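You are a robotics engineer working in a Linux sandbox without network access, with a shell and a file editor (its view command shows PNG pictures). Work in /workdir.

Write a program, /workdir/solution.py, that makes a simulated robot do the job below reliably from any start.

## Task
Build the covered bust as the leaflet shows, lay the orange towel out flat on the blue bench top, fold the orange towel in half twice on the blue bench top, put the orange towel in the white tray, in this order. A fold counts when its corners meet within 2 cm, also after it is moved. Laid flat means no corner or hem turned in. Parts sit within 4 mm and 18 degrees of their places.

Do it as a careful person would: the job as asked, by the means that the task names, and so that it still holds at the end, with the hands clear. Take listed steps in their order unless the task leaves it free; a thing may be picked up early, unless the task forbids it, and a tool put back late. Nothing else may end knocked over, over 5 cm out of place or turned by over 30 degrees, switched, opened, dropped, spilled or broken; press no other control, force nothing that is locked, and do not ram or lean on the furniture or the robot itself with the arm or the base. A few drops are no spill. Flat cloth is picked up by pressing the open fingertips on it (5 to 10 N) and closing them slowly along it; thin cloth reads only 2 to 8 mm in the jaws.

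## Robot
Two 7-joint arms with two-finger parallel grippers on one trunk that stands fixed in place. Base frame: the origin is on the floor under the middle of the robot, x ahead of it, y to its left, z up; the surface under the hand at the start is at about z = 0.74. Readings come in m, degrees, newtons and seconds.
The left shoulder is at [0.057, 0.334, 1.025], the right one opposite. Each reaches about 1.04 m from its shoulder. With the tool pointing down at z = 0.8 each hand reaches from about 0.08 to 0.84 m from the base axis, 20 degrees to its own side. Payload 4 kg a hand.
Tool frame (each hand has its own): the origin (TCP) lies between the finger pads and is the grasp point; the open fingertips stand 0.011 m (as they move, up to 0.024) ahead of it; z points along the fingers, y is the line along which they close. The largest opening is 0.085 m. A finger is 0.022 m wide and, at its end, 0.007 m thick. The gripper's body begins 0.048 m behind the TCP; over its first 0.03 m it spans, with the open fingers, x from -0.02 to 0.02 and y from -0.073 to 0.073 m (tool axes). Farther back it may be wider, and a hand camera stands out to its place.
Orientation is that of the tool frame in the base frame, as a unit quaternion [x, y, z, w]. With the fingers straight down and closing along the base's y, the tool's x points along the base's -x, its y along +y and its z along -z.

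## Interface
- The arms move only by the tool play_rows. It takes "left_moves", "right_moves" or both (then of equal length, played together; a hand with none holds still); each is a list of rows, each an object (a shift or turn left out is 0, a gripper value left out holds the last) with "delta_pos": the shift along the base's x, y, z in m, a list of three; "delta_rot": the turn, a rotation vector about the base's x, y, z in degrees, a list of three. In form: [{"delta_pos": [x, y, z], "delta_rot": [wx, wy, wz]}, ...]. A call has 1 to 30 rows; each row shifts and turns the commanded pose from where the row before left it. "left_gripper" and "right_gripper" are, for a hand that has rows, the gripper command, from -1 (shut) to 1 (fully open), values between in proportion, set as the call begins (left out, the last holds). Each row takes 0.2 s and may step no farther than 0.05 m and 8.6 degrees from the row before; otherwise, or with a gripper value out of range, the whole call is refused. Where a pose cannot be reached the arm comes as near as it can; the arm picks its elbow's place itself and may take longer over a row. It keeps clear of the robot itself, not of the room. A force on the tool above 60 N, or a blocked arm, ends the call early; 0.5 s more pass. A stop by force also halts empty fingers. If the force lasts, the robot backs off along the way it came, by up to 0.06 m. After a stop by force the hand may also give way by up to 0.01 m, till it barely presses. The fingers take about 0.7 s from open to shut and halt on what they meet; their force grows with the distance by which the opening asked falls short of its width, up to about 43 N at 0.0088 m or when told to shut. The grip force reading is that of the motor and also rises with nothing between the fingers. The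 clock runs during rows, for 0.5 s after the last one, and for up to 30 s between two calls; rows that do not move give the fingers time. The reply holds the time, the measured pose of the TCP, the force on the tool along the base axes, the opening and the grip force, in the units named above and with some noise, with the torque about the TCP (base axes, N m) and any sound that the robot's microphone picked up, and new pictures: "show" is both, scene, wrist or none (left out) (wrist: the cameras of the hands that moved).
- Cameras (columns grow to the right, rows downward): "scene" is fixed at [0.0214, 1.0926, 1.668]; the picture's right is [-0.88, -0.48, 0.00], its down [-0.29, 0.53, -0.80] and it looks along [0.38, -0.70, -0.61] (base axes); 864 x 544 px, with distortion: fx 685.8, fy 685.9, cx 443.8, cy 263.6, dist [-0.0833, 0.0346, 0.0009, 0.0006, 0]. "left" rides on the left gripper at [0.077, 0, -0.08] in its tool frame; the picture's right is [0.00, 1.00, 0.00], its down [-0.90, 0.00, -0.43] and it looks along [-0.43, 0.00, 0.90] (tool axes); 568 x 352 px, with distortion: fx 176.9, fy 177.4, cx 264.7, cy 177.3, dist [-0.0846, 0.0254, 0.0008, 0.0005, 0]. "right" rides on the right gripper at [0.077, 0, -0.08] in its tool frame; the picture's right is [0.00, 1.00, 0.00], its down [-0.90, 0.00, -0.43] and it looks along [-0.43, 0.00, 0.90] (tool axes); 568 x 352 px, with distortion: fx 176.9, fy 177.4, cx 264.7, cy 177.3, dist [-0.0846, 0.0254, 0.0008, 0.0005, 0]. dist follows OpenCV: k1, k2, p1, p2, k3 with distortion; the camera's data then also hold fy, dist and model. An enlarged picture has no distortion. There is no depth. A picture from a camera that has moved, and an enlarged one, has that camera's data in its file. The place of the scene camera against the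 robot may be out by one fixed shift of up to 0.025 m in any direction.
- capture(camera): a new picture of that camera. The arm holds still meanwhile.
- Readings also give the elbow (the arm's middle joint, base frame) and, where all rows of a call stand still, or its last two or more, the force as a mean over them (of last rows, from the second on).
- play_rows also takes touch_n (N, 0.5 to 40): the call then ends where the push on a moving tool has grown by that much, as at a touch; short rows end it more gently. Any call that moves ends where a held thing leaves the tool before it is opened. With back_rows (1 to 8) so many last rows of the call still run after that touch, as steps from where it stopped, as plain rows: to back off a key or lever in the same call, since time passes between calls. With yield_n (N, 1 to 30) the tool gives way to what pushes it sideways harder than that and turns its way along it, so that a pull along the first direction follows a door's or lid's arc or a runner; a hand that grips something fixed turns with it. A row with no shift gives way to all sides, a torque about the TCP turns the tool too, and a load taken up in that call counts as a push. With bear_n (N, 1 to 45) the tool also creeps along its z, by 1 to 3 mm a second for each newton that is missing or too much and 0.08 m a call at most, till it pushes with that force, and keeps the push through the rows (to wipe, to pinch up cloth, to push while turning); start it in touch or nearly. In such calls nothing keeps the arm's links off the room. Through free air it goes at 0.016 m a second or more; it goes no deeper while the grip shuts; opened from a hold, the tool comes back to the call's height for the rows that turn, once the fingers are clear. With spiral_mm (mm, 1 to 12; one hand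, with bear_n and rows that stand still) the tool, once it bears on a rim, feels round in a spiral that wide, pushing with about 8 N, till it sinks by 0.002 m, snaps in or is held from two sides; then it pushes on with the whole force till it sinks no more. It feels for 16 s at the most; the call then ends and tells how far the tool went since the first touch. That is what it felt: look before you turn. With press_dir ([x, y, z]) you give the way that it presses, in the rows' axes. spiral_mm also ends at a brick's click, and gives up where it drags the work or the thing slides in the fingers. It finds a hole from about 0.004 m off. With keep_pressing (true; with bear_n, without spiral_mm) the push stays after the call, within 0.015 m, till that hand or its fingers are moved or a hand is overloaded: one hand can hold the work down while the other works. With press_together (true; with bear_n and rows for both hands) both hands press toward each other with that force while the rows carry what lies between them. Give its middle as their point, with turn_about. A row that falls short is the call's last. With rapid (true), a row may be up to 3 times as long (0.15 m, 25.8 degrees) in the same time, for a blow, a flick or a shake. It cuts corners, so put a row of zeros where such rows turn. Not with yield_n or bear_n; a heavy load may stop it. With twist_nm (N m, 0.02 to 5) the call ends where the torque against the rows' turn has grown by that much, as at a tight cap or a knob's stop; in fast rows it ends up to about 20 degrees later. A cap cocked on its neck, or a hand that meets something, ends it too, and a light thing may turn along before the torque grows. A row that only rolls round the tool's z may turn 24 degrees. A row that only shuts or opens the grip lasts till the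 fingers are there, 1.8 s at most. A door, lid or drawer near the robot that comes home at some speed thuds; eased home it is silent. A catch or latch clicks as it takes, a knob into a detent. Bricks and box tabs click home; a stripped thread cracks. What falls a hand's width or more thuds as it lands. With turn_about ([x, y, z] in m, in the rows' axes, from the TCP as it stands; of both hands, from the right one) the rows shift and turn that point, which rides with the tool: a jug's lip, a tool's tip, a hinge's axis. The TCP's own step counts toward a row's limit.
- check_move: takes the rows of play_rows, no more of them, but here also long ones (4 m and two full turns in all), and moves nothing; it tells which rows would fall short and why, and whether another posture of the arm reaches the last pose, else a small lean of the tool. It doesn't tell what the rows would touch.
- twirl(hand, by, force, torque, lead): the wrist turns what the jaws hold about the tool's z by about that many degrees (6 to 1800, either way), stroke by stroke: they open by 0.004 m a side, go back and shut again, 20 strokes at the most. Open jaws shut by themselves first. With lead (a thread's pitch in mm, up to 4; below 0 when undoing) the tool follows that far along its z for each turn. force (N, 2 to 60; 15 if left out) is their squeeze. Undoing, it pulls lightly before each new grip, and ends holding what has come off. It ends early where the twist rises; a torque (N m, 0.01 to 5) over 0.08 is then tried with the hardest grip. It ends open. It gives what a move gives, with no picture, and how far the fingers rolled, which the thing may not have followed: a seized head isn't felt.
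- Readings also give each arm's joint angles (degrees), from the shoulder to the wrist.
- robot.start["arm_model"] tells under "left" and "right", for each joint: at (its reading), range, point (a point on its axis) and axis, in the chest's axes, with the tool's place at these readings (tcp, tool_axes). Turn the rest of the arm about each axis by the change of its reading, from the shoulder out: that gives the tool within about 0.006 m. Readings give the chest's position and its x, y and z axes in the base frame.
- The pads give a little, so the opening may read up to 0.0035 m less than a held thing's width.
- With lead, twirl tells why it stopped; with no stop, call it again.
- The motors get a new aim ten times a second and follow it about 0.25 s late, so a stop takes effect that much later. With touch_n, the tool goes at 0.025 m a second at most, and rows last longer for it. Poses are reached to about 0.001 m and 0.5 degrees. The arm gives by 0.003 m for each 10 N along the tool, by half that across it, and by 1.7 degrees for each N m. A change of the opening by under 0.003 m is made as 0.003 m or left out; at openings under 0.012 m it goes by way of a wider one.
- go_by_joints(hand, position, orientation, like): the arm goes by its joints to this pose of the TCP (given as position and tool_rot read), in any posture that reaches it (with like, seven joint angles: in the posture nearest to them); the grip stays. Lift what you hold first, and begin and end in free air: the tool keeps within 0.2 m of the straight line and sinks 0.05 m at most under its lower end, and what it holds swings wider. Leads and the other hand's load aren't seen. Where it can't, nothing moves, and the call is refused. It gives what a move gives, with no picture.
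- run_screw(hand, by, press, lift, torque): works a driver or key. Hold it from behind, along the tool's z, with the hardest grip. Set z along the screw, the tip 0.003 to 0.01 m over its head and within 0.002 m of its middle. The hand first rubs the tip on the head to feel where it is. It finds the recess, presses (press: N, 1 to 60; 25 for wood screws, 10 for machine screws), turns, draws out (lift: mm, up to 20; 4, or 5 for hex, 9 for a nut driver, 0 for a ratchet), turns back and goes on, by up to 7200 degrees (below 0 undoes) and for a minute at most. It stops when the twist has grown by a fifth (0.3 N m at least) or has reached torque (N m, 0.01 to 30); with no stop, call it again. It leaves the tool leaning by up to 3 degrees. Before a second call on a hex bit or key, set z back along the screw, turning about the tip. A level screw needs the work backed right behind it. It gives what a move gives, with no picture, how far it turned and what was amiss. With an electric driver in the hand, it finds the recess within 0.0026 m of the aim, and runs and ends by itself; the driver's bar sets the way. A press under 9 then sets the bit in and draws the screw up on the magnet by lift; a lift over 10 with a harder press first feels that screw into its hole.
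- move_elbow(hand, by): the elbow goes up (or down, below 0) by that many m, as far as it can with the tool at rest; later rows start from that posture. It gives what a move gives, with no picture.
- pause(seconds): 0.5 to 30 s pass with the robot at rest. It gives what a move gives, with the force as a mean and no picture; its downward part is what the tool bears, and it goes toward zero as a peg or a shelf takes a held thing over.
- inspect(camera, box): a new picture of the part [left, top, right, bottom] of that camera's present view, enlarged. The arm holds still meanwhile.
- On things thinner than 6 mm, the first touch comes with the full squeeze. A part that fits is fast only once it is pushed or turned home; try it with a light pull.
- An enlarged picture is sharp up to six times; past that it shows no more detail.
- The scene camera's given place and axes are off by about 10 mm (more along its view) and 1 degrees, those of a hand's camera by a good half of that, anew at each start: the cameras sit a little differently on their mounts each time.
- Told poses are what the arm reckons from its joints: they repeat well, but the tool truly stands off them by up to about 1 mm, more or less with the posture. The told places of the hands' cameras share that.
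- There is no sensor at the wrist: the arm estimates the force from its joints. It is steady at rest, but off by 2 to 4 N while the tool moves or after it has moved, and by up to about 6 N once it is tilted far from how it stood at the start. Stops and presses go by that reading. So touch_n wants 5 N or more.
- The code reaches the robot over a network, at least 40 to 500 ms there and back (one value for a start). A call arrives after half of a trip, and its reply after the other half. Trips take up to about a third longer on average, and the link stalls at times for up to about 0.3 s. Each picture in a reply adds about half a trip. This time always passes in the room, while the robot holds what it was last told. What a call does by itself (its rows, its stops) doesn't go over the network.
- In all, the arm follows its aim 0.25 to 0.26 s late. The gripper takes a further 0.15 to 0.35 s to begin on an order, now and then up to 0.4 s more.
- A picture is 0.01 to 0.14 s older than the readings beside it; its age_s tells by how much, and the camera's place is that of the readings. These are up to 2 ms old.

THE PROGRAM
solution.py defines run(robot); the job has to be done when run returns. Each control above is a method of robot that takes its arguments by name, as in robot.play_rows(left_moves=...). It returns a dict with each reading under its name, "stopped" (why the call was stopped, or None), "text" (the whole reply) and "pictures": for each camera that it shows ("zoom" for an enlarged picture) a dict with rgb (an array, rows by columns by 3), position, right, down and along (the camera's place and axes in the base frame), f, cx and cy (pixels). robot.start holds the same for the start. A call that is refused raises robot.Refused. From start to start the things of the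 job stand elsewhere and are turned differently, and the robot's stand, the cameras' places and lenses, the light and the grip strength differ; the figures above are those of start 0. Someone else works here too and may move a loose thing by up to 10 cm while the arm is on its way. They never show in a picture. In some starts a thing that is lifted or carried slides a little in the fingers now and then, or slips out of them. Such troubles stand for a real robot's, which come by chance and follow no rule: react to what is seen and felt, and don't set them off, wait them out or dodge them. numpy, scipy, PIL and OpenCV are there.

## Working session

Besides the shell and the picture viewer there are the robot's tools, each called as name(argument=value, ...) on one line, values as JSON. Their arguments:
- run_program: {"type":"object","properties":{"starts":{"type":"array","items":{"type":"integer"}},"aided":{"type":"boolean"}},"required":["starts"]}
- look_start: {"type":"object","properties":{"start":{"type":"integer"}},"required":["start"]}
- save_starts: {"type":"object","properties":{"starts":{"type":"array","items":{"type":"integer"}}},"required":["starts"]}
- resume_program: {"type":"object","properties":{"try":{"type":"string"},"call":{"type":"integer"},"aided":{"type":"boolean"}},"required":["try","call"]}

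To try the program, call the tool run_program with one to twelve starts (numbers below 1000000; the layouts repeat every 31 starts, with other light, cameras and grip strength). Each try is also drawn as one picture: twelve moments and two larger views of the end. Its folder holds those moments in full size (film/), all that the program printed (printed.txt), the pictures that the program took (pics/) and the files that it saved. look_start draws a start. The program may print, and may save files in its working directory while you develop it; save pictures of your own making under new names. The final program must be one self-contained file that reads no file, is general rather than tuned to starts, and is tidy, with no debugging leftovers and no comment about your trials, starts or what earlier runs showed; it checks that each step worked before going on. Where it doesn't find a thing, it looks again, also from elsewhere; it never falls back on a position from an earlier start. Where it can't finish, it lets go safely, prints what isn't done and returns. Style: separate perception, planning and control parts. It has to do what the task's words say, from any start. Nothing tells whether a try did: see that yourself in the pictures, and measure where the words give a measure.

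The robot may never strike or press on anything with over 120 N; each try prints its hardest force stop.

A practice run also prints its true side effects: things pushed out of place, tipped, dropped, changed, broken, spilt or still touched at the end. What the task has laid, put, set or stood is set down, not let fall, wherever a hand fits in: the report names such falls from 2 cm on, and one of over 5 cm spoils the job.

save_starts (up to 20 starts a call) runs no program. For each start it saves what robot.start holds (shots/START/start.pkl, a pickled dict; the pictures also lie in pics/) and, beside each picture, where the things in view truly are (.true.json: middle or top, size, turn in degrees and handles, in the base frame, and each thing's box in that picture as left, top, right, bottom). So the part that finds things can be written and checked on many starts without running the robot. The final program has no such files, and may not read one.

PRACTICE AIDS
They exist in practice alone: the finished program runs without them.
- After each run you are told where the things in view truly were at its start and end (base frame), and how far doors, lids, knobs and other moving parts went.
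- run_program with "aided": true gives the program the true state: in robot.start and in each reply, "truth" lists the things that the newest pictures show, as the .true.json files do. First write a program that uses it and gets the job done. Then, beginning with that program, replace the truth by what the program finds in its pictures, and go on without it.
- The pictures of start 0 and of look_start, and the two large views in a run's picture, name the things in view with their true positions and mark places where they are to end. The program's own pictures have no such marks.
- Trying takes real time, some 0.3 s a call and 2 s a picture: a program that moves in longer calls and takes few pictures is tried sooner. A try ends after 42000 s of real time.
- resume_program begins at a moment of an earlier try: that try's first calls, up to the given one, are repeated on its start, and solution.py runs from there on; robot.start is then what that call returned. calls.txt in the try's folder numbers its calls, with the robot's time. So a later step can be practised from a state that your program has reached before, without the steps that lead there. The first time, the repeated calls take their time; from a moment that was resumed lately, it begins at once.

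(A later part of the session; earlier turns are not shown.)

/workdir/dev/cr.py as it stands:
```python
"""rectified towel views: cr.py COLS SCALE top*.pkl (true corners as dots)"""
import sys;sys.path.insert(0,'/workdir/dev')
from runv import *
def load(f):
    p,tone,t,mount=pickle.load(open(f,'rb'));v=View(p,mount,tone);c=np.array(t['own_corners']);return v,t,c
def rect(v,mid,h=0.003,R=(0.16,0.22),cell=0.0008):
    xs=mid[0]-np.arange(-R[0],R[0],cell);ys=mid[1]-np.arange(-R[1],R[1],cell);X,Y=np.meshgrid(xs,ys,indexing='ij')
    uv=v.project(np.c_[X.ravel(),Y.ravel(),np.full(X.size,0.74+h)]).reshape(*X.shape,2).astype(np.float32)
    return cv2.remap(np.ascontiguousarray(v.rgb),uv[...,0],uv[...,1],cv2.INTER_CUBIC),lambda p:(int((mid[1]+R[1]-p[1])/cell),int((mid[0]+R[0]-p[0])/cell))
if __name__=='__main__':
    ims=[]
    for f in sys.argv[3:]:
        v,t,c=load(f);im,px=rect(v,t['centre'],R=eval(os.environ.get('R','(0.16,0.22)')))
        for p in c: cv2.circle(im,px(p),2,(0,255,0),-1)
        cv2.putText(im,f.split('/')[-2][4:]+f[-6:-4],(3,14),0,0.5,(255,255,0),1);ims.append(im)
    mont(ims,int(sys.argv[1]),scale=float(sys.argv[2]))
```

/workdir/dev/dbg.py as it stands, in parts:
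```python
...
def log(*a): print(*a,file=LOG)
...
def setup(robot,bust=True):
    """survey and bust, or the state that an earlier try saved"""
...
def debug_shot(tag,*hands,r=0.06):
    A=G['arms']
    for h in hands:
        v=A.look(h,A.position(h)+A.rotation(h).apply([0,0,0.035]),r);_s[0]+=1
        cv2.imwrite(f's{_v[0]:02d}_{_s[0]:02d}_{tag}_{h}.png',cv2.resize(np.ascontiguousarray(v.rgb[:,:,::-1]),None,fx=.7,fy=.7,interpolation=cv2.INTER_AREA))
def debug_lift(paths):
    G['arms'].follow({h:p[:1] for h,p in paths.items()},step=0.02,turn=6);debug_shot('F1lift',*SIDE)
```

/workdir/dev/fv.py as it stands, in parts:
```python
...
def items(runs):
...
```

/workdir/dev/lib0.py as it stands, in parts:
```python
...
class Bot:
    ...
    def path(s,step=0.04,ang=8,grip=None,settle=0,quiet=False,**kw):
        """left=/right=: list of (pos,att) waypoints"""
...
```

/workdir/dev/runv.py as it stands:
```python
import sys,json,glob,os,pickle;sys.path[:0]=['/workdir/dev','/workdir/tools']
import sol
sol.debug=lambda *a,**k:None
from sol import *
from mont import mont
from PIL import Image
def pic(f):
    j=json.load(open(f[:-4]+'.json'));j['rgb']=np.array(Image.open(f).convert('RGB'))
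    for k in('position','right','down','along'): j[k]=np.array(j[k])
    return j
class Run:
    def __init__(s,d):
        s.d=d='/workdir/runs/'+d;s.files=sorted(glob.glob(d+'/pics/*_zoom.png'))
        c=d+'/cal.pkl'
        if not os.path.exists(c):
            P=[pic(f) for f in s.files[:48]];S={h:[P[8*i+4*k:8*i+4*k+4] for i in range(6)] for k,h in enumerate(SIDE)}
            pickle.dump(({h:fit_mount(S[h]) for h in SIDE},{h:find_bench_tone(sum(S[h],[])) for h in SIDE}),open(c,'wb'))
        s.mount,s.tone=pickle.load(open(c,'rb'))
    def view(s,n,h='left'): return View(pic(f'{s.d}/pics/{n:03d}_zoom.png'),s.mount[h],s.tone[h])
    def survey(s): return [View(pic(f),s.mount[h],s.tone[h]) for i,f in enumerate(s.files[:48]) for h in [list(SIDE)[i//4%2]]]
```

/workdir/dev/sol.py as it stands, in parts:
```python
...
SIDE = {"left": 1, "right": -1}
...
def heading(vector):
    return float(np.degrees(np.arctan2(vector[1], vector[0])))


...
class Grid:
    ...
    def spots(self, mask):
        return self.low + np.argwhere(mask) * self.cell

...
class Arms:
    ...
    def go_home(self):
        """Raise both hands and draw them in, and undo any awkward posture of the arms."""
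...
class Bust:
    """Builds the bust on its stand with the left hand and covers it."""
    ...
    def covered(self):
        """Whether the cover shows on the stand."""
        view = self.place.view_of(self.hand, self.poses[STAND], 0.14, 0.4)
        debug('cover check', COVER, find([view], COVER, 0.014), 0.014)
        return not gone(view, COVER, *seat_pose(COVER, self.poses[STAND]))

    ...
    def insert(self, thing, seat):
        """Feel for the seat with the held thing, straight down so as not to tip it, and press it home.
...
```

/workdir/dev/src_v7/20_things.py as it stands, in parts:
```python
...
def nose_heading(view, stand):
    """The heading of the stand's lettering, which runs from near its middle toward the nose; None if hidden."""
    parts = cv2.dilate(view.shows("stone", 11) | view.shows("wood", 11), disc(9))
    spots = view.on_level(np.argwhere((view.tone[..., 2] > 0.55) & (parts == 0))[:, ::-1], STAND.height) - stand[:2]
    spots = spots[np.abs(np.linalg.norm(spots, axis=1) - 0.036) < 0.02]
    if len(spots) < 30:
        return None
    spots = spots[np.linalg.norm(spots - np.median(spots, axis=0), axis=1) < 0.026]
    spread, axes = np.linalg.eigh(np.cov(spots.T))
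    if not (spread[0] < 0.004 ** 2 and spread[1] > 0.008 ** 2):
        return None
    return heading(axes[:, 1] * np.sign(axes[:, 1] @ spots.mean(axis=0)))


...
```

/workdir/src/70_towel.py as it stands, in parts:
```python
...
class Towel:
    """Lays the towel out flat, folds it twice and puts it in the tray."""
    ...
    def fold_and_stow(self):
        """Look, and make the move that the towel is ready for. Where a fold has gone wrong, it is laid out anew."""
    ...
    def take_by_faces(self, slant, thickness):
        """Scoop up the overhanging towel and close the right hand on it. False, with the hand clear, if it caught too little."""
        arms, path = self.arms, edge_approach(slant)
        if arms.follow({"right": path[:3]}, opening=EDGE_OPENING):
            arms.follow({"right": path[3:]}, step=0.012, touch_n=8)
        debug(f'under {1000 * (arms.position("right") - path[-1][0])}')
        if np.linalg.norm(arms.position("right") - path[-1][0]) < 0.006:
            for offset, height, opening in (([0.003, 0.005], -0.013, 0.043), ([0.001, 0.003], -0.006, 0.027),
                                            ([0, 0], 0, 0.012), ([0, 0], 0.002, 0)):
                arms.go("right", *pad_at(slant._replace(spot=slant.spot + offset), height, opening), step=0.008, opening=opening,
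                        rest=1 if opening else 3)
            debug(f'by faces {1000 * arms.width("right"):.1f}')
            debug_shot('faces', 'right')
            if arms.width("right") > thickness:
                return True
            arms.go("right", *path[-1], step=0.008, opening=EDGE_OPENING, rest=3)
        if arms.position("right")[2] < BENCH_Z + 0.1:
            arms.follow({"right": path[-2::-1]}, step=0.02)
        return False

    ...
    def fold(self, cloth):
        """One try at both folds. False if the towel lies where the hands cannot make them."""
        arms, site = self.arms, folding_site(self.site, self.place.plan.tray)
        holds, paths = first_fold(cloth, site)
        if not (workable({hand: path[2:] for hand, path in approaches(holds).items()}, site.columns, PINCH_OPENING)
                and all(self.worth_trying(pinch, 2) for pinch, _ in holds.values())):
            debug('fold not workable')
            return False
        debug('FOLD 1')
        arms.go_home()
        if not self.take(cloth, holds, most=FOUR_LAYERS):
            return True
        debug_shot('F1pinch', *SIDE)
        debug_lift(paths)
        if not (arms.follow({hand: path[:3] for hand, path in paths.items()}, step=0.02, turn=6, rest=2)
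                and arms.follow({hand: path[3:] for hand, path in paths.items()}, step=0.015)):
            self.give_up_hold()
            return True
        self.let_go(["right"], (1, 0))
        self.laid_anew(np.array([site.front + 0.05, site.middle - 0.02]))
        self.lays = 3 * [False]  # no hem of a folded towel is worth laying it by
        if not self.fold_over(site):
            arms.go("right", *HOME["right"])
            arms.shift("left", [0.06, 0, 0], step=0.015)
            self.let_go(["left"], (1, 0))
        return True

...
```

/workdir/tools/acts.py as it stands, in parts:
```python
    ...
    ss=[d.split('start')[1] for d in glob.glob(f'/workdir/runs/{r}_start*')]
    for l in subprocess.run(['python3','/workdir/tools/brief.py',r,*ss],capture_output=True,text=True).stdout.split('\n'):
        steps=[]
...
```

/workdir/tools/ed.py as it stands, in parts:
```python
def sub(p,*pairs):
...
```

```bash
cd /workdir; cut -c1-260 runs/136_start80/log.txt | sed 's/| w.*//'
```

```text
state /workdir/runs/117_start80/state.pkl
#6 t390 site (np.float64(0.40900000000000003), np.float64(-0.0799999999999998)) 
#8 t394 tray [ 612.5 -420.     0. ] [0.61, -0.42, 0.755] 
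#10 t397 VIEW1 [[462, -258, 1], [733, -259, 13], [737, 114, 11], [467, 105, 19]] open 0.99 top 19 area 1.01 whole True misfit 4 sides [278.5 369.5 274.1 377. ] shade [40, 5, 17, 11]
#13 t406 stroked ['left', 'right'] 
#17 t415 stroked ['left', 'right'] 
#20 t421 VIEW2 [[462, -258, 1], [734, -260, 10], [738, 114, 8], [466, 107, 17]] open 0.99 top 17 area 1.01 whole True misfit 3 sides [277.5 369.3 276.6 377.1] shade [28, 5, 7, 5]
#20 t421 FOLD 1 
#31 t456 pinched [('left', array([89.6,  0. ,  0. ]), 2.7), ('right', array([-90.4,   0. ,   0. ]), 2.4)] 
#42 t475 VIEW3 [[428, -163, 2], [431, -161, 1], [392, 212, -19], [379, 201, 10]] open 0.5 top 24 PAIRS 34 area 0.50 whole True misfit 13 sides [134.4 375.6 142.6 372.4]
#42 t475 HALVED overhang 34 [ 379.  205.  430. -161.] 
#46 t490 under [ 0.5 -0.5 -0.2] 
#50 t495 by faces 2.7 
#51 t495 FOLD 2 
#54 t506 flipped [[429, -169, 1], [432, -166, 0], [432, -171, 16], [429, -160, 17]] open 0.26 top 32 SPREAD 18 
#56 t510 left off [[429, -169, 1], [432, -166, 0], [432, -171, 16], [429, -160, 17]] open 0.26 top 22 SPREAD 18 
the towel did not come to lie as it should
#62 t526 VIEW4 [[429, -169, 3], [432, -166, 1], [433, -168, 15], [427, -162, 4]] open 0.26 top 20 SPREAD 14 area 0.25 whole True misfit 3 sides [143.2 186.9 133.3 184.3]
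```

```bash
cd /workdir && python3 - <<'E'
import glob,re,numpy as np,collections
R=collections.defaultdict(list);N=[]
for r in('106','108','114','117'):
  for d in sorted(glob.glob(f'/workdir/runs/{r}_start*')):
    nose=None
    for l in open(d+'/log.txt'):
        m=re.search(r' nose ([\d.-]+)',l)
        if m and (nose is None or abs(float(m[1])-nose)>=3): nose=float(m[1]);N.append(nose)
        m=re.search(r'released (\w+) .* yaw ([\d.-]+)',l)
        if m and m[1]!='cover': R[m[1]].append(nose+float(m[2])-90)
print('nose',np.round(np.percentile(N,[0,10,50,90,100]),1))
for k,v in R.items(): print(k,len(v),np.round(np.percentile(v,[0,10,50,90,100]),1))
E
```

```text
nose [ 88.6  88.7  88.9  89.3 107. ]
plinth 48 [-2. -1. -1. -1.  0.]
neck 48 [-60.  -4.  -2.  -1.   0.]
head 46 [-7.  -2.5 -1.   0.   1. ]
```

```bash
cd /workdir && for d in runs/1{06,08,14,17}_start*; do grep -H -o " nose [0-9.]\{3,6\}" $d/log.txt | awk '$3>91||$3<87' ; grep -H "released \(neck\|head\)" $d/log.txt | sed 's/| w.*//' | awk '{for(i=1;i<=NF;i++) if($i=="yaw" && ($(i+1)>3||$(i+1)<-3)) print}'; done
```

```text
runs/106_start29/log.txt: nose 106.95
runs/106_start29/log.txt:#98 t146 released neck true-est [-2.9 10. ] z 1 yaw -6.9 tilt 24 
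runs/106_start29/log.txt:#216 t377 released head true-est [ 1.4 -1.2] z -0 yaw -5.8 tilt 0 
runs/108_start36/log.txt:#96 t142 released neck true-est [-155.4  158.4] z -61 yaw -58.8 tilt 107 
runs/108_start60/log.txt:#143 t218 released neck true-est [-0.5 -2.2] z 0 yaw -3.8 tilt 0 
runs/108_start60/log.txt:#171 t272 released head true-est [ 0.5 -0.5] z -0 yaw -5.8 tilt 0 
runs/114_start70/log.txt:#105 t147 released neck true-est [-1.  -2.3] z 0 yaw -3.3 tilt 0 
```

```bash
cd /workdir && python3 - <<'E'
import sys;sys.path.insert(0,'/workdir/tools')
from ed import sub
sub('src/20_things.py',("    return heading(axes[:, 1] * np.sign(axes[:, 1] @ spots.mean(axis=0)))","    return heading(axes[:, 1] * np.sign(axes[:, 1] @ spots.mean(axis=0))) + 1  # the taller letters skew the line by a degree"))
sub('src/70_towel.py',("        debug_shot('F1pinch', *SIDE)\n        debug_lift(paths)\n",""),("            debug_shot('faces', 'right')\n",""))
E
cat > dev/d1.py <<'E'

STEPS=55
def run(robot):
    S,A,P=setup(robot);A.go_home();T=Towel(P)
    try: T.fold_and_stow();log('DONE')
    except Trouble as e: log(e)
    A.go_home();log('covered',Bust(P).covered());A.go_home()
E
python3 tools/final.py && python3 tools/lint.py; ./mk.sh d1; cat tools/brief.py | head -30
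```

```text
2314 lines
2314 lines; longest 142 ; >130: 16 ; debug 0
"""one-line story of the towel part: brief.py RUN starts..."""
import sys,re
for s in sys.argv[2:]:
    o=[];L=open(f'/workdir/runs/{sys.argv[1]}_start{s}/log.txt').read()
    for l in L.split('BUST DONE')[-1].split('\n'):
        l=l.split('| w')[0]
        if m:=re.search(r'VIEW(\d+).* open ([\d.]+) top \d+( SPREAD \d+| PAIRS \d+)?.*misfit (\w+)',l):
            a=float(m[2]);o.append(f"{m[1]}:{a*100:.0f}"+(f"/{m[4]}" if a>0.88 or m[3] else '')+(m[3][1]+m[3].split()[1] if m[3] else '')+('cut' if 'whole False' in l else ''))
        elif 'trailed' in l: o.append('T'+('' if 'True' in l else '!'))
        elif m:=re.search(r'laid inward \[\s*(\S+)\s+(\S+?)\s*\] outward \((\S+), (\S+)\) (\w+)',l):
            d=float(m[1])*float(m[3])+float(m[2])*float(m[4]);o.append(('L' if m[3]=='1' else 'S')+('f' if d>0 else '')+('' if m[5]=='True' else '!'))
        elif m:=re.search(r'dragged from side (\d)',l): o.append('d'+m[1])
        elif m:=re.search(r'ironed (\d)',l): o.append('i'+m[1])
        elif m:=re.search(r'FOLD (\d)',l): o.append('F'+m[1])
        elif m:=re.search(r'ridge (left )?(again )?([\d.]+)',l): o.append(f'({m[3]})')
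        elif m:=re.search(r'by faces ([\d.]+)',l): o.append(f'({m[1]})')
        elif m:=re.search(r'excess (\S+)',l): o.append(f'H{m[1]}')
        elif m:=re.search(r'MOVED #\d+ (\w+ \w+)',l): o.append(f'<{m[1]}>')
        elif 'pinched' in l and re.search(r'\), (0\.\d|1\.[0-4])\)',l): o.append('miss')
        else:
            for k,v in(('give up','giveup'),('left the tool','SLIP'),('towel moved','moved'),('hover short','hover!'),('not workable','unwork'),('STOW','stow'),('SLIDE','slide'),('SHORT','short'),('QUARTERED','Q'),('DONE','DONE'),('did not','FAIL'),('STOP','STOP')):
                if k in l: o.append(v);break
    print(f's{s}:',' '.join(o))
```

run_program(starts=[98,99,100,101,102,103,104,105,106,107,108,109], aided=true)

```text
start 98: the program ran to its end; ended at 1299 s after 587 calls; force stops 0; side effects: none; picture: runs/137_start98/film.png
truly, at the start (base frame, m): walnut plinth middle [0.495, 0.329, 0.761], turned -165.0 degrees; grey bust neck middle [0.598, 0.328, 0.772], turned -34.0 degrees; grey bust head middle [0.536, 0.19, 0.773], turned 81.0 degrees; clear dust cover middle [0.644, 0.464, 0.825], turned -102.0 degrees; orange towel middle [0.654, -0.065, 0.758], its own corners [[0.619, -0.019, 0.741], [0.747, 0.034, 0.756], [0.72, -0.073, 0.77], [0.588, -0.175, 0.741]], 32% lying open; blue bench top top [0.77, -0.05, 0.74], turned -90.0 degrees; white tray top [0.61, -0.42, 0.744], turned -90.0 degrees; white tray middle [0.61, -0.42, 0.755], turned -90.0 degrees; leaflet middle [0.903, -0.102, 0.873], turned -82.0 degrees; bust stand middle [0.715, 0.24, 0.757], turned -90.0 degrees
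truly, at the end (base frame, m): walnut plinth middle [0.716, 0.218, 0.781], turned -92.0 degrees; grey bust neck middle [0.716, 0.224, 0.814], turned -91.0 degrees; grey bust head middle [0.715, 0.25, 0.863], turned -89.0 degrees; clear dust cover middle [0.715, 0.24, 0.839], turned -102.0 degrees; orange towel middle [0.602, -0.421, 0.748], its own corners [[0.51, -0.364, 0.746], [0.514, -0.364, 0.745], [0.507, -0.356, 0.754], [0.51, -0.358, 0.748]], 26% lying open; blue bench top top [0.77, -0.05, 0.74], turned -90.0 degrees; white tray top [0.61, -0.42, 0.744], turned -90.0 degrees; white tray middle [0.61, -0.42, 0.755], turned -90.0 degrees

start 99: the program ran to its end; ended at 862 s after 432 calls; force stops 0; side effects: none; picture: runs/137_start99/film.png
truly, at the start (base frame, m): walnut plinth middle [0.42, 0.542, 0.761], turned -26.0 degrees; grey bust neck middle [0.59, 0.495, 0.772], turned 21.0 degrees; grey bust head middle [0.543, 0.291, 0.773], turned -93.0 degrees; clear dust cover middle [0.74, 0.471, 0.825], turned 166.0 degrees; orange towel middle [0.669, -0.003, 0.76], its own corners [[0.632, 0.027, 0.741], [0.718, 0.101, 0.759], [0.723, -0.003, 0.758], [0.605, -0.134, 0.741]], 30% lying open; blue bench top top [0.72, 0.0, 0.74], turned -90.0 degrees; white tray top [0.56, -0.37, 0.744], turned -90.0 degrees; white tray middle [0.56, -0.37, 0.755], turned -90.0 degrees; leaflet middle [0.872, -0.097, 0.873], turned -86.0 degrees
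truly, at the end (base frame, m): walnut plinth middle [0.666, 0.268, 0.781], turned -1.0 degrees; grey bust neck middle [0.666, 0.274, 0.814], turned -92.0 degrees; grey bust head middle [0.666, 0.3, 0.863], turned -89.0 degrees; clear dust cover middle [0.666, 0.289, 0.839], turned 166.0 degrees; orange towel middle [0.551, -0.371, 0.748], its own corners [[0.457, -0.31, 0.747], [0.465, -0.311, 0.745], [0.46, -0.302, 0.748], [0.454, -0.314, 0.748]], 26% lying open; blue bench top top [0.72, 0.0, 0.74], turned -90.0 degrees; white tray top [0.56, -0.37, 0.744], turned -90.0 degrees; white tray middle [0.56, -0.37, 0.755], turned -90.0 degrees; bust stand middle [0.665, 0.29, 0.757], turned -90.0 degrees

start 100: the program ran to its end; ended at 2106 s after 1046 calls; force stops 0; side effects: none; picture: runs/137_start100/film.png
truly, at the start (base frame, m): walnut plinth middle [0.468, 0.316, 0.761], turned -23.0 degrees; grey bust neck middle [0.47, 0.125, 0.772], turned 58.0 degrees; grey bust head middle [0.375, 0.281, 0.773], turned 15.0 degrees; clear dust cover middle [0.48, 0.551, 0.825], turned -32.0 degrees; orange towel middle [0.527, -0.008, 0.758], its own corners [[0.485, 0.047, 0.742], [0.625, 0.08, 0.754], [0.577, -0.034, 0.746], [0.442, -0.109, 0.741]], 31% lying open; blue bench top top [0.67, 0.05, 0.74], turned -90.0 degrees; white tray top [0.51, -0.32, 0.744], turned -90.0 degrees; bust stand middle [0.615, 0.34, 0.757], turned -90.0 degrees; white tray middle [0.51, -0.32, 0.755], turned -90.0 degrees
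truly, at the end (base frame, m): walnut plinth middle [0.616, 0.319, 0.781], turned 0.0 degrees; grey bust neck middle [0.616, 0.324, 0.814], turned -91.0 degrees; grey bust head middle [0.616, 0.35, 0.863], turned -89.0 degrees; clear dust cover middle [0.614, 0.341, 0.839], turned -30.0 degrees; orange towel middle [0.501, 0.019, 0.742], its own corners [[0.365, 0.208, 0.741], [0.637, 0.204, 0.752], [0.638, -0.166, 0.75], [0.367, -0.163, 0.741]], 100% lying open; blue bench top top [0.67, 0.05, 0.74], turned -90.0 degrees; white tray top [0.51, -0.32, 0.744], turned -90.0 degrees; white tray middle [0.51, -0.32, 0.755], turned -90.0 degrees; bust stand middle [0.615, 0.34, 0.757], turned -90.0 degrees

start 101: the program ran to its end; ended at 670 s after 329 calls; force stops 0; side effects: none; picture: runs/137_start101/film.png
truly, at the start (base frame, m): walnut plinth middle [0.509, 0.326, 0.761], turned 104.0 degrees; grey bust neck middle [0.6, 0.34, 0.772], turned -108.0 degrees; grey bust head middle [0.464, 0.158, 0.773], turned 123.0 degrees; clear dust cover middle [0.707, 0.463, 0.825], turned 5.0 degrees; orange towel middle [0.634, -0.067, 0.76], its own corners [[0.614, -0.021, 0.741], [0.73, -0.023, 0.762], [0.661, -0.086, 0.776], [0.519, -0.152, 0.741]], 29% lying open; blue bench top top [0.77, 0.0, 0.74], turned -90.0 degrees; white tray top [0.61, -0.37, 0.744], turned -90.0 degrees
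truly, at the end (base frame, m): walnut plinth middle [0.716, 0.267, 0.781], turned 90.0 degrees; grey bust neck middle [0.716, 0.273, 0.814], turned -92.0 degrees; grey bust head middle [0.717, 0.298, 0.863], turned -91.0 degrees; clear dust cover middle [0.715, 0.288, 0.839], turned 5.0 degrees; orange towel middle [0.605, -0.373, 0.748], its own corners [[0.509, -0.314, 0.748], [0.51, -0.315, 0.753], [0.515, -0.315, 0.745], [0.513, -0.316, 0.746]], 26% lying open; blue bench top top [0.77, 0.0, 0.74], turned -90.0 degrees; white tray top [0.61, -0.37, 0.744], turned -90.0 degrees; white tray middle [0.61, -0.37, 0.755], turned -90.0 degrees

start 102: the program ran to its end; ended at 2621 s after 1166 calls; force stops 0; side effects: none; picture: runs/137_start102/film.png
truly, at the start (base frame, m): walnut plinth middle [0.552, 0.253, 0.761], turned -163.0 degrees; grey bust neck middle [0.596, 0.389, 0.772], turned 78.0 degrees; grey bust head middle [0.575, 0.111, 0.773], turned -65.0 degrees; clear dust cover middle [0.735, 0.426, 0.825], turned -176.0 degrees; orange towel middle [0.629, -0.119, 0.758], its own corners [[0.608, -0.066, 0.741], [0.75, -0.051, 0.751], [0.694, -0.164, 0.759], [0.528, -0.199, 0.741]], 33% lying open; blue bench top top [0.77, -0.05, 0.74], turned -90.0 degrees; white tray top [0.61, -0.42, 0.744], turned -90.0 degrees; bust stand middle [0.715, 0.24, 0.757], turned -90.0 degrees; white tray middle [0.61, -0.42, 0.755], turned -90.0 degrees; leaflet middle [0.915, -0.164, 0.873], turned -81.0 degrees
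truly, at the end (base frame, m): walnut plinth middle [0.716, 0.218, 0.781], turned 179.0 degrees; grey bust neck middle [0.716, 0.224, 0.814], turned -92.0 degrees; grey bust head middle [0.716, 0.25, 0.863], turned -89.0 degrees; clear dust cover middle [0.716, 0.239, 0.839], turned -175.0 degrees; orange towel middle [0.606, -0.085, 0.742], its own corners [[0.741, 0.102, 0.751], [0.469, 0.091, 0.755], [0.476, -0.272, 0.741], [0.737, -0.255, 0.741]], 97% lying open; blue bench top top [0.77, -0.05, 0.74], turned -90.0 degrees; white tray top [0.61, -0.42, 0.744], turned -90.0 degrees; white tray middle [0.61, -0.42, 0.755], turned -90.0 degrees

start 103: the program ran to its end; ended at 2552 s after 1192 calls; force stops 0; side effects: none; picture: runs/137_start103/film.png
truly, at the start (base frame, m): walnut plinth middle [0.436, 0.472, 0.761], turned -32.0 degrees; grey bust neck middle [0.614, 0.114, 0.772], turned -28.0 degrees; grey bust head middle [0.477, 0.071, 0.773], turned 123.0 degrees; clear dust cover middle [0.721, 0.448, 0.825], turned 96.0 degrees; orange towel middle [0.652, -0.021, 0.756], its own corners [[0.615, 0.015, 0.741], [0.714, 0.071, 0.753], [0.715, -0.016, 0.748], [0.584, -0.163, 0.741]], 33% lying open; blue bench top top [0.72, 0.0, 0.74], turned -90.0 degrees; white tray top [0.56, -0.37, 0.744], turned -90.0 degrees; bust stand middle [0.665, 0.29, 0.757], turned -90.0 degrees; white tray middle [0.56, -0.37, 0.755], turned -90.0 degrees
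truly, at the end (base frame, m): walnut plinth middle [0.666, 0.268, 0.781], turned -1.0 degrees; grey bust neck middle [0.666, 0.273, 0.814], turned -94.0 degrees; grey bust head middle [0.668, 0.298, 0.863], turned -95.0 degrees; clear dust cover middle [0.665, 0.291, 0.839], turned 95.0 degrees; orange towel middle [0.535, -0.005, 0.742], its own corners [[0.669, -0.196, 0.75], [0.397, -0.188, 0.747], [0.403, 0.186, 0.746], [0.652, 0.156, 0.741]], 100% lying open; blue bench top top [0.72, 0.0, 0.74], turned -90.0 degrees; white tray top [0.56, -0.37, 0.744], turned -90.0 degrees; white tray middle [0.56, -0.37, 0.755], turned -90.0 degrees; bust stand middle [0.665, 0.29, 0.757], turned -90.0 degrees

start 104: the program ran to its end; ended at 2836 s after 1198 calls; force stops 0; side effects: none; picture: runs/137_start104/film.png
truly, at the start (base frame, m): walnut plinth middle [0.427, 0.291, 0.761], turned -64.0 degrees; grey bust neck middle [0.509, 0.335, 0.772], turned -102.0 degrees; grey bust head middle [0.476, 0.161, 0.773], turned -6.0 degrees; clear dust cover middle [0.632, 0.376, 0.825], turned 82.0 degrees; orange towel middle [0.659, -0.127, 0.758], its own corners [[0.638, -0.073, 0.741], [0.754, -0.086, 0.767], [0.705, -0.148, 0.751], [0.541, -0.203, 0.741]], 29% lying open; blue bench top top [0.72, -0.1, 0.74], turned -90.0 degrees; white tray top [0.56, -0.47, 0.744], turned -90.0 degrees; bust stand middle [0.665, 0.19, 0.757], turned -90.0 degrees
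truly, at the end (base frame, m): walnut plinth middle [0.665, 0.168, 0.781], turned 0.0 degrees; grey bust neck middle [0.666, 0.173, 0.814], turned -91.0 degrees; grey bust head middle [0.666, 0.2, 0.863], turned -91.0 degrees; clear dust cover middle [0.664, 0.191, 0.839], turned 82.0 degrees; orange towel middle [0.49, -0.066, 0.744], its own corners [[0.577, -0.136, 0.742], [0.573, -0.135, 0.741], [0.582, -0.13, 0.744], [0.572, -0.132, 0.745]], 26% lying open; blue bench top top [0.72, -0.1, 0.74], turned -90.0 degrees; white tray top [0.56, -0.47, 0.744], turned -90.0 degrees; white tray middle [0.56, -0.47, 0.755], turned -90.0 degrees

start 105: the program ran to its end; ended at 1523 s after 689 calls; force stops 0; side effects: none; picture: runs/137_start105/film.png
truly, at the start (base frame, m): walnut plinth middle [0.419, 0.492, 0.761], turned -64.0 degrees; grey bust neck middle [0.528, 0.168, 0.772], turned 89.0 degrees; grey bust head middle [0.481, 0.315, 0.773], turned -29.0 degrees; clear dust cover middle [0.592, 0.48, 0.825], turned -163.0 degrees; orange towel middle [0.557, -0.023, 0.758], its own corners [[0.512, 0.022, 0.741], [0.629, 0.066, 0.753], [0.609, -0.052, 0.789], [0.476, -0.15, 0.741]], 32% lying open; blue bench top top [0.67, 0.0, 0.74], turned -90.0 degrees; white tray top [0.51, -0.37, 0.744], turned -90.0 degrees; bust stand middle [0.615, 0.29, 0.757], turned -90.0 degrees; white tray middle [0.51, -0.37, 0.755], turned -90.0 degrees
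truly, at the end (base frame, m): walnut plinth middle [0.616, 0.268, 0.781], turned -91.0 degrees; grey bust neck middle [0.616, 0.274, 0.814], turned -92.0 degrees; grey bust head middle [0.616, 0.3, 0.863], turned -89.0 degrees; clear dust cover middle [0.617, 0.29, 0.839], turned -164.0 degrees; orange towel middle [0.511, -0.366, 0.748], its own corners [[0.416, -0.305, 0.753], [0.418, -0.307, 0.76], [0.424, -0.304, 0.745], [0.423, -0.307, 0.745]], 26% lying open; blue bench top top [0.67, 0.0, 0.74], turned -90.0 degrees; white tray top [0.51, -0.37, 0.744], turned -90.0 degrees; white tray middle [0.51, -0.37, 0.755], turned -90.0 degrees; bust stand middle [0.615, 0.29, 0.757], turned -90.0 degrees

start 106: the program ran to its end; ended at 2512 s after 1288 calls; force stops 0; side effects: none; picture: runs/137_start106/film.png
truly, at the start (base frame, m): walnut plinth middle [0.518, 0.163, 0.761], turned 136.0 degrees; grey bust neck middle [0.668, 0.194, 0.772], turned -179.0 degrees; grey bust head middle [0.434, 0.306, 0.773], turned -57.0 degrees; clear dust cover middle [0.555, 0.578, 0.825], turned -49.0 degrees; orange towel middle [0.649, 0.035, 0.761], its own corners [[0.603, 0.076, 0.741], [0.726, 0.101, 0.754], [0.687, 0.04, 0.766], [0.551, -0.068, 0.741]], 28% lying open; blue bench top top [0.72, 0.05, 0.74], turned -90.0 degrees; white tray top [0.56, -0.32, 0.744], turned -90.0 degrees; bust stand middle [0.665, 0.34, 0.757], turned -90.0 degrees; white tray middle [0.56, -0.32, 0.755], turned -90.0 degrees
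truly, at the end (base frame, m): walnut plinth middle [0.665, 0.318, 0.781], turned 179.0 degrees; grey bust neck middle [0.665, 0.324, 0.814], turned -91.0 degrees; grey bust head middle [0.664, 0.35, 0.863], turned -90.0 degrees; clear dust cover middle [0.666, 0.339, 0.839], turned -49.0 degrees; orange towel middle [0.624, 0.022, 0.745], its own corners [[0.577, -0.145, 0.741], [0.583, -0.173, 0.741], [0.512, 0.185, 0.741], [0.664, 0.169, 0.741]], 53% lying open; blue bench top top [0.72, 0.05, 0.74], turned -90.0 degrees; white tray top [0.56, -0.32, 0.744], turned -90.0 degrees; white tray middle [0.56, -0.32, 0.755], turned -90.0 degrees; bust stand middle [0.665, 0.34, 0.757], turned -90.0 degrees

start 107: the program ran to its end; ended at 1239 s after 604 calls; force stops 0; side effects: none; picture: runs/137_start107/film.png
truly, at the start (base frame, m): walnut plinth middle [0.568, 0.126, 0.761], turned -137.0 degrees; grey bust neck middle [0.588, -0.013, 0.772], turned -75.0 degrees; grey bust head middle [0.579, 0.255, 0.773], turned -151.0 degrees; clear dust cover middle [0.73, 0.35, 0.825], turned 7.0 degrees; orange towel middle [0.71, -0.177, 0.76], its own corners [[0.689, -0.13, 0.741], [0.795, -0.105, 0.756], [0.737, -0.209, 0.772], [0.603, -0.264, 0.741]], 28% lying open; blue bench top top [0.77, -0.1, 0.74], turned -90.0 degrees; white tray top [0.61, -0.47, 0.744], turned -90.0 degrees; white tray middle [0.61, -0.47, 0.755], turned -90.0 degrees; bust stand middle [0.715, 0.19, 0.757], turned -90.0 degrees
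truly, at the end (base frame, m): walnut plinth middle [0.716, 0.169, 0.781], turned -180.0 degrees; grey bust neck middle [0.716, 0.174, 0.814], turned -90.0 degrees; grey bust head middle [0.715, 0.2, 0.863], turned -90.0 degrees; clear dust cover middle [0.716, 0.19, 0.839], turned 8.0 degrees; orange towel middle [0.605, -0.462, 0.748], its own corners [[0.521, -0.394, 0.745], [0.52, -0.394, 0.747], [0.516, -0.395, 0.746], [0.52, -0.396, 0.75]], 26% lying open; blue bench top top [0.77, -0.1, 0.74], turned -90.0 degrees; white tray top [0.61, -0.47, 0.744], turned -90.0 degrees; white tray middle [0.61, -0.47, 0.755], turned -90.0 degrees

start 108: the program ran to its end; ended at 1290 s after 665 calls; force stops 0; side effects: none; picture: runs/137_start108/film.png
truly, at the start (base frame, m): walnut plinth middle [0.523, 0.395, 0.761], turned 13.0 degrees; grey bust neck middle [0.5, 0.1, 0.772], turned 60.0 degrees; grey bust head middle [0.587, 0.105, 0.773], turned -51.0 degrees; clear dust cover middle [0.652, 0.386, 0.825], turned 167.0 degrees; orange towel middle [0.698, -0.164, 0.757], its own corners [[0.67, -0.119, 0.741], [0.8, -0.104, 0.753], [0.765, -0.185, 0.774], [0.596, -0.252, 0.741]], 32% lying open; white tray top [0.61, -0.47, 0.744], turned -90.0 degrees; bust stand middle [0.715, 0.19, 0.757], turned -90.0 degrees; white tray middle [0.61, -0.47, 0.755], turned -90.0 degrees
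truly, at the end (base frame, m): walnut plinth middle [0.716, 0.168, 0.781], turned -1.0 degrees; grey bust neck middle [0.716, 0.173, 0.814], turned -91.0 degrees; grey bust head middle [0.716, 0.199, 0.863], turned -90.0 degrees; clear dust cover middle [0.715, 0.189, 0.839], turned 165.0 degrees; orange towel middle [0.604, -0.471, 0.748], its own corners [[0.51, -0.406, 0.755], [0.512, -0.41, 0.753], [0.51, -0.414, 0.746], [0.515, -0.416, 0.745]], 27% lying open; blue bench top top [0.77, -0.1, 0.74], turned -90.0 degrees; white tray top [0.61, -0.47, 0.744], turned -90.0 degrees; white tray middle [0.61, -0.47, 0.755], turned -90.0 degrees

start 109: the program ran to its end; ended at 548 s after 283 calls; force stops 0; side effects: none; picture: runs/137_start109/film.png
truly, at the start (base frame, m): walnut plinth middle [0.51, 0.234, 0.761], turned -5.0 degrees; grey bust neck middle [0.49, 0.415, 0.772], turned -94.0 degrees; grey bust head middle [0.446, 0.135, 0.773], turned -140.0 degrees; clear dust cover middle [0.709, 0.374, 0.825], turned 3.0 degrees; orange towel middle [0.577, -0.2, 0.759], its own corners [[0.554, -0.149, 0.741], [0.671, -0.158, 0.765], [0.613, -0.228, 0.769], [0.465, -0.281, 0.741]], 30% lying open; blue bench top top [0.72, -0.1, 0.74], turned -90.0 degrees; white tray top [0.56, -0.47, 0.744], turned -90.0 degrees; bust stand middle [0.665, 0.19, 0.757], turned -90.0 degrees
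truly, at the end (base frame, m): walnut plinth middle [0.666, 0.168, 0.781], turned -1.0 degrees; grey bust neck middle [0.666, 0.174, 0.814], turned -91.0 degrees; grey bust head middle [0.667, 0.2, 0.863], turned -91.0 degrees; clear dust cover middle [0.666, 0.188, 0.839], turned 2.0 degrees; orange towel middle [0.552, -0.46, 0.747], its own corners [[0.459, -0.397, 0.747], [0.462, -0.397, 0.749], [0.467, -0.394, 0.745], [0.463, -0.399, 0.746]], 25% lying open; blue bench top top [0.72, -0.1, 0.74], turned -90.0 degrees; white tray top [0.56, -0.47, 0.744], turned -90.0 degrees; white tray middle [0.56, -0.47, 0.755], turned -90.0 degrees
```

```bash
cd /workdir && cp -r src dev/src_v8 && sed -i "s/('give up','giveup'),/('give up','giveup'),('stroked','k'),/" tools/brief.py && python3 tools/brief.py 137 98 99 100 101 102 103 104 105 106 107 108 109 | sed 's/k k/K/g'
```

```text
s98: 1:32 T 2:49 L 3:96/8 d2 4:100/5 K 5:100/5 F1 miss 6:98/5 F1 7:50/17P16 (2.4) F2 8:26/3S14 Q slide 9:27/3S14 T 10:50 Lf 11:88 d2 12:90/10 d0 13:89/8 Lf 14:98/8 d2 15:100/4 K 16:100/5 F1 17:50/17P18 (2.4) F2 18:26/6S22 Q slide SLIP 19:26/8S22 Q slide SLIP 20:25/8S23 T 21:50 Lf 22:51/35P47 Lf 23:100/13 K 24:100/5 F1 25:50/13P22 (2.8) F2 26:26/3S13 Q slide SLIP 27:27/3S13 Q slide SLIP 28:25/3S11 Q stow (6.0) 29:26/5S14 Q 30:26/9S14 DONE
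s99: 1:30cut 2:30 T 3:39 T 4:57 giveup T 5:36 T 6:47 T 7:68 S 8:67 S 9:89/26 Lf 10:99/37 L 11:97/11 d2 12:99/12 K 13:99/4 F1 14:50/14P29 (2.4) F2 15:26/4S9 Q slide 16:26/4S8 Q slide SLIP 17:25/3S8 Q stow (4.1) 18:26/7S13 Q 19:26/8S13 DONE
s100: 1:31 T 2:59 3:58 T 4:60 giveup T 5:43 giveup T 6:47 L 7:72 8:70 giveup T 9:34 Lf 10:38 S 11:58 12:56 L 13:65 Lf 14:77 15:72 16:71 T 17:59 L 18:53 S 19:92/26 20:90/16 d2 21:98/10 K 22:98/14 L 23:99/14 K 24:99/15 d2 25:100/16 K 26:99/17 d3 27:99/16 K 28:100/16 Lf 29:99/17 miss 30:98/17 d2 31:100/14 K 32:99/10 d0 33:100/10 K 34:100/10 Lf 35:99/14 K 36:100/13 d2 37:100/9 K 38:100/13 d3 39:100/9 K 40:100/11 Lf 41:99/13 K 42:100/6 Lf 43:100/11 K 44:100/8 F1 45:50/10P18 (3.5) F2 46:26/4S26 Q slide 47:26/5S27 miss 48:26/4S29 Lf 49:37/49P36 T 50:42 Lf 51:63 Lf 52:58 Lf 53:87 d2 54:88 d0 55:88cut 56:88 Lf 57:99/8 K FAIL
s101: 1:29 T 2:42 Lf 3:70 Lf 4:100/4 K 5:100/6 F1 6:50/12P13 (2.9) F2 7:26/7S10 Q slide 8:26/8S10 Q slide 9:26/6S9 Q stow (5.2) 10:26/3S9 Q 11:26/7S9 DONE
s102: 1:33 T 2:80 L 3:71 S 4:86 Lf 5:87 miss 6:86 Lf 7:98/25 T 8:66 S 9:90/19 miss 10:85 Lf 11:82 Lf 12:85 Lf 13:88 d1 14:94/7 d3 15:97/6 K 16:97/5 F1 17:50/16P28 18:52/15P27 miss 19:51/16P27 L 20:53/18P38 Lf 21:49 Lf 22:54 T 23:49 Lf 24:97/6 K 25:98/6 F1 26:49/13P13 (3.2) F2 27:26/5S8 Q slide 28:25/6S8 29:26/5S8 L 30:40/50P15 31:39/61P15 L 32:53/10P37 Lf 33:61 giveup T 34:36 T 35:42 miss 36:41 L 37:41 L 38:40 T 39:31 L 40:39 Lf 41:63 L 42:61 43:60 Lf 44:84cut 45:84 d2 46:97/10 d3 47:97/12 48:96/11 T 49:46 miss 50:43 miss 51:43 T 52:48 L 53:62 Sf 54:86 d3 55:86 d2 56:88 Lf 57:100/10 K 58:100/10 F1 miss FAIL
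s103: 1:33 Lf 2:43 S 3:92/10 d3 4:97/12 K 5:98/5 d2 6:99/7 L 7:99/6 K 8:99/6 d2 9:100/5 K 10:100/5 F1 11:50/15P12 (2.9) F2 12:27/9S17 Q slide SLIP 13:26/10S16 Q slide SLIP 14:26/9S17 Q stow (12.3) 15:28/13S25 T 16:26 SLIP T! 17:23 18:22 19:22 T 20:41 Lf 21:52 Lf 22:64 Lf 23:98/9 K 24:98/9 F1 25:49/14P24 (2.1) F2 26:26 Q slide SLIP 27:26 Q slide SLIP 28:25 Q slide SLIP 29:25 Q slide SLIP 30:25 Q stow (3.2) 31:26 Q slide SLIP 32:26 Q slide SLIP 33:26 Q stow (3.6) 34:27 Q slide SLIP 35:26 Q stow (3.6) 36:26 Q stow (4.0) 37:26/14S42 T 38:22/31S62 L 39:38/68P39 SLIP giveup T 40:28 miss 41:27 T 42:35/35P33 Lf 43:55cut 44:55 Lf 45:99/9 K 46:99/7 F1 47:49/13P8 (2.9) F2 48:27/4S30 T 49:49 S 50:57 Lf 51:66 Lf 52:100/19 Lf 53:99/16 K 54:99/17 d2 55:100/15 K 56:100/16 d3 57:99/15 K 58:99/16 L 59:100/16 K FAIL
s104: 1:29 Lf 2:42 S 3:84 d3 4:85 d2 5:87 L 6:84 d2 7:85 d3 8:85 T 9:39 giveup T 10:37 L 11:65 Lf 12:97/9 K 13:98/5 F1 14:50/14P7 (2.8) F2 15:26/4S11 Q slide SLIP 16:26/4S11 T 17:29 T 18:50 Lf 19:100/5 K 20:100/5 F1 miss 21:98/6 F1 22:50/14P12 (3.6) F2 23:27/7S18 Q slide SLIP 24:27/6S18 Q slide SLIP 25:27/7S18 Q stow (6.0) 26:27/5S15 27:26/6S16 SLIP T! 28:26 T 29:51 giveup T 30:43 Lf 31:48 SLIP giveup T 32:34 T 33:64 T 34:61 T 35:74 T 36:44 S 37:51cut 38:51cut 39:51 T 40:50 L 41:98/15 K 42:99/7 F1 43:50/15P17 (3.2) F2 44:26/3S18 Q slide SLIP 45:27/5S16 T 46:49/8P22 Lf 47:49/7P18 Lf 48:65 Lf 49:73 miss 50:72 Lf 51:98/9 K 52:99/6 F1 53:50/14P26 (3.2) F2 54:27/7S20 T 55:50 Lf 56:86 d2 57:88 d0 58:89/5 Lf 59:96/6 K 60:97/4 F1 61:50/14P21 (2.8) F2 62:26/4S11 Q slide FAIL
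s105: 1:32 SLIP Sf! giveup T 2:47 giveup T 3:42 Lf 4:52 miss 5:51 Sf 6:84 Lf 7:99/7 K 8:100/5 F1 9:49/13P40 10:51/11P39 T 11:40 Lf 12:55 S 13:97/5 d3 14:100/5 K 15:100/5 F1 16:50/12P13 (2.9) F2 17:26/4S11 Q slide 18:26/3S11 T 19:52 Lf 20:45 giveup T 21:55 S 22:55 T 23:50 L 24:78 Lf 25:100/11 K 26:100/5 F1 27:49/14P13 (2.5) F2 28:26/6S16 Q slide 29:26/7S15 Q slide 30:25/7S14 Q stow (6.8) 31:26/4S16 Q 32:26/8S16 DONE
s106: 1:28 miss 2:28 miss 3:27 T 4:36 giveup T 5:38 T 6:52 S 7:96/7 d3 8:98/7 K 9:98/6 F1 10:50/14P10 11:50/12P10 (2.3) F2 12:27/7S12 Q slide 13:26/9S14 T 14:52 L 15:80 L 16:77 L 17:74 T 18:53 Lf 19:80 SLIP Sf! giveup short T! 20:22 T 21:39 miss 22:39 23:38 T 24:38 T 25:44 giveup T 26:47 27:48 28:47 T 29:45 30:45 miss 31:44 T 32:33 giveup T 33:37 Lf 34:74 Lf 35:99/7 K 36:99/6 F1 37:50/14P13 (2.6) F2 38:26/3S10 Q slide 39:27/3S9 Q slide SLIP 40:27/3S10 Q stow (6.3) 41:27/11S22 T 42:36/55P26 S 43:35/34P30 STOP hover! 44:35/37P30 Lf 45:38cut 46:38 T 47:41 miss 48:40 T 49:40 Lf 50:62 giveup T 51:41 miss 52:40 L 53:60 Sf 54:79 Lf 55:85cut 56:85 d2 57:99/14 K 58:99/9 F1 59:50/15P24 (2.3) F2 60:26/4S19 T 61:37/31P49 L FAIL
s107: 1:28 Lf 2:43 giveup T 3:50 L 4:54 5:53 Lf 6:97/5 K 7:98/5 F1 8:50/11P19 (2.9) F2 9:26/4S14 Q slide 10:26/6S13 11:26/6S14 L 12:36/38P11 L 13:51/13P43 miss 14:50/23P40 15:49/22P39 Lf 16:67 S 17:96/9 d3 18:99/9 K 19:99/7 d2 20:100/10 K 21:100/6 Lf 22:100/5 K 23:100/4 F1 24:50/13P13 (3.2) F2 25:26/7S10 Q slide 26:25/8S9 Q slide SLIP 27:25/6S9 Q stow (4.4) 28:26/4S6 Q 29:26/10S6 DONE
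s108: 1:32 T 2:39 T 3:80 Lf 4:86 Lf 5:84 miss 6:83 7:82 Lf 8:83 Lf 9:84 Lf 10:97/14 d2 11:99/16 d1 12:99/16 L 13:99/12 d1 14:99/16 d2 15:100/16 L 16:97/19 17:95/23 Lf 18:98/15 d2 19:98/6 K 20:99/5 F1 21:50/16P24 (3.1) F2 22:25/12S36 T 23:50 Lf 24:99/16 d2 25:100/15 K 26:100/5 F1 27:50/15P20 (2.7) F2 28:26/3S12 Q slide SLIP 29:26/3S13 Q slide SLIP 30:25/3S13 Q stow (4.3) 31:27/6S15 Q 32:27/9S15cut DONE
s109: 1:30 T 2:74 L 3:97/12 d2 4:100/6 K 5:100/6 F1 6:50/13P8 (3.6) F2 7:26/5S9 Q slide 8:26/5S9 Q slide SLIP 9:26/6S7 Q stow (6.4) 10:25/4S9 Q 11:25/10S9 DONE
```

```bash
cd /workdir && grep -h "VIEW2[4-6] \|flipped\|left off" runs/137_start103/log.txt | sed -n 3,7p | cut -c1-220; grep -h "VIEW4[4-6] " runs/137_start100/log.txt | cut -c1-220; R='(0.17,0.22)' python3 dev/cr.py 3 0.7 runs/137_start103/top2[456].pkl runs/137_start100/top4[456].pkl runs/137_start100/top24.pkl runs/137_start103/top54.pkl runs/137_start108/top15.pkl
```

```text
#650 t1259 VIEW24 [[685, -212, 14], [419, -222, 8], [396, 143, 8], [655, 142, 1]] open 0.98 top 14 area 0.99 whole True misfit 9 sides [271.9 369.4 272.9 372.9] shade [11, 19, 6, 10]
#667 t1306 VIEW25 [[386, -165, 1], [384, -151, 10], [334, 215, 7], [344, 194, 1]] open 0.49 top 26 PAIRS 24 area 0.48 whole True misfit 14 sides [114.7 385.5 146.6 369.8]
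#678 t1338 flipped [[387, -173, 1], [382, -164, 1], [380, -166, 15], [475, -13, 25]] open 0.26 top 27 | w 2.1 F [-1.6, 1.6, -1.5] j7 -100
#680 t1342 left off [[387, -173, 1], [382, -164, 1], [380, -166, 15], [476, -12, 23]] open 0.26 top 36 | w 23.9 F [-1.5, 0.3, -1.8] j7 -102
#686 t1359 VIEW26 [[387, -174, 1], [381, -164, 6], [380, -168, 7], [476, -11, 23]] open 0.26 top 36 area 0.25 whole True misfit 11 sides [140.3 194.5 132.4 183.6]
#820 t1624 VIEW44 [[646, -164, 12], [372, -159, 1], [380, 217, 1], [640, 191, 1]] open 1.0 top 12 area 1.00 whole True misfit 8 sides [270.4 376.5 275.3 375.2] shade [5, 4, 8, 8]
#837 t1672 VIEW45 [[340, -166, 1], [331, -162, 1], [283, 210, -1], [293, 195, 0]] open 0.5 top 20 PAIRS 18 area 0.49 whole True misfit 10 sides [129.4 384.7 140.  364.4]
#856 t1724 VIEW46 [[338, -174, 1], [331, -170, 2], [334, -167, 9], [348, -151, 9]] open 0.26 top 22 SPREAD 26 area 0.25 whole True misfit 4 sides [138.6 183.9 136.5 185.7]
```

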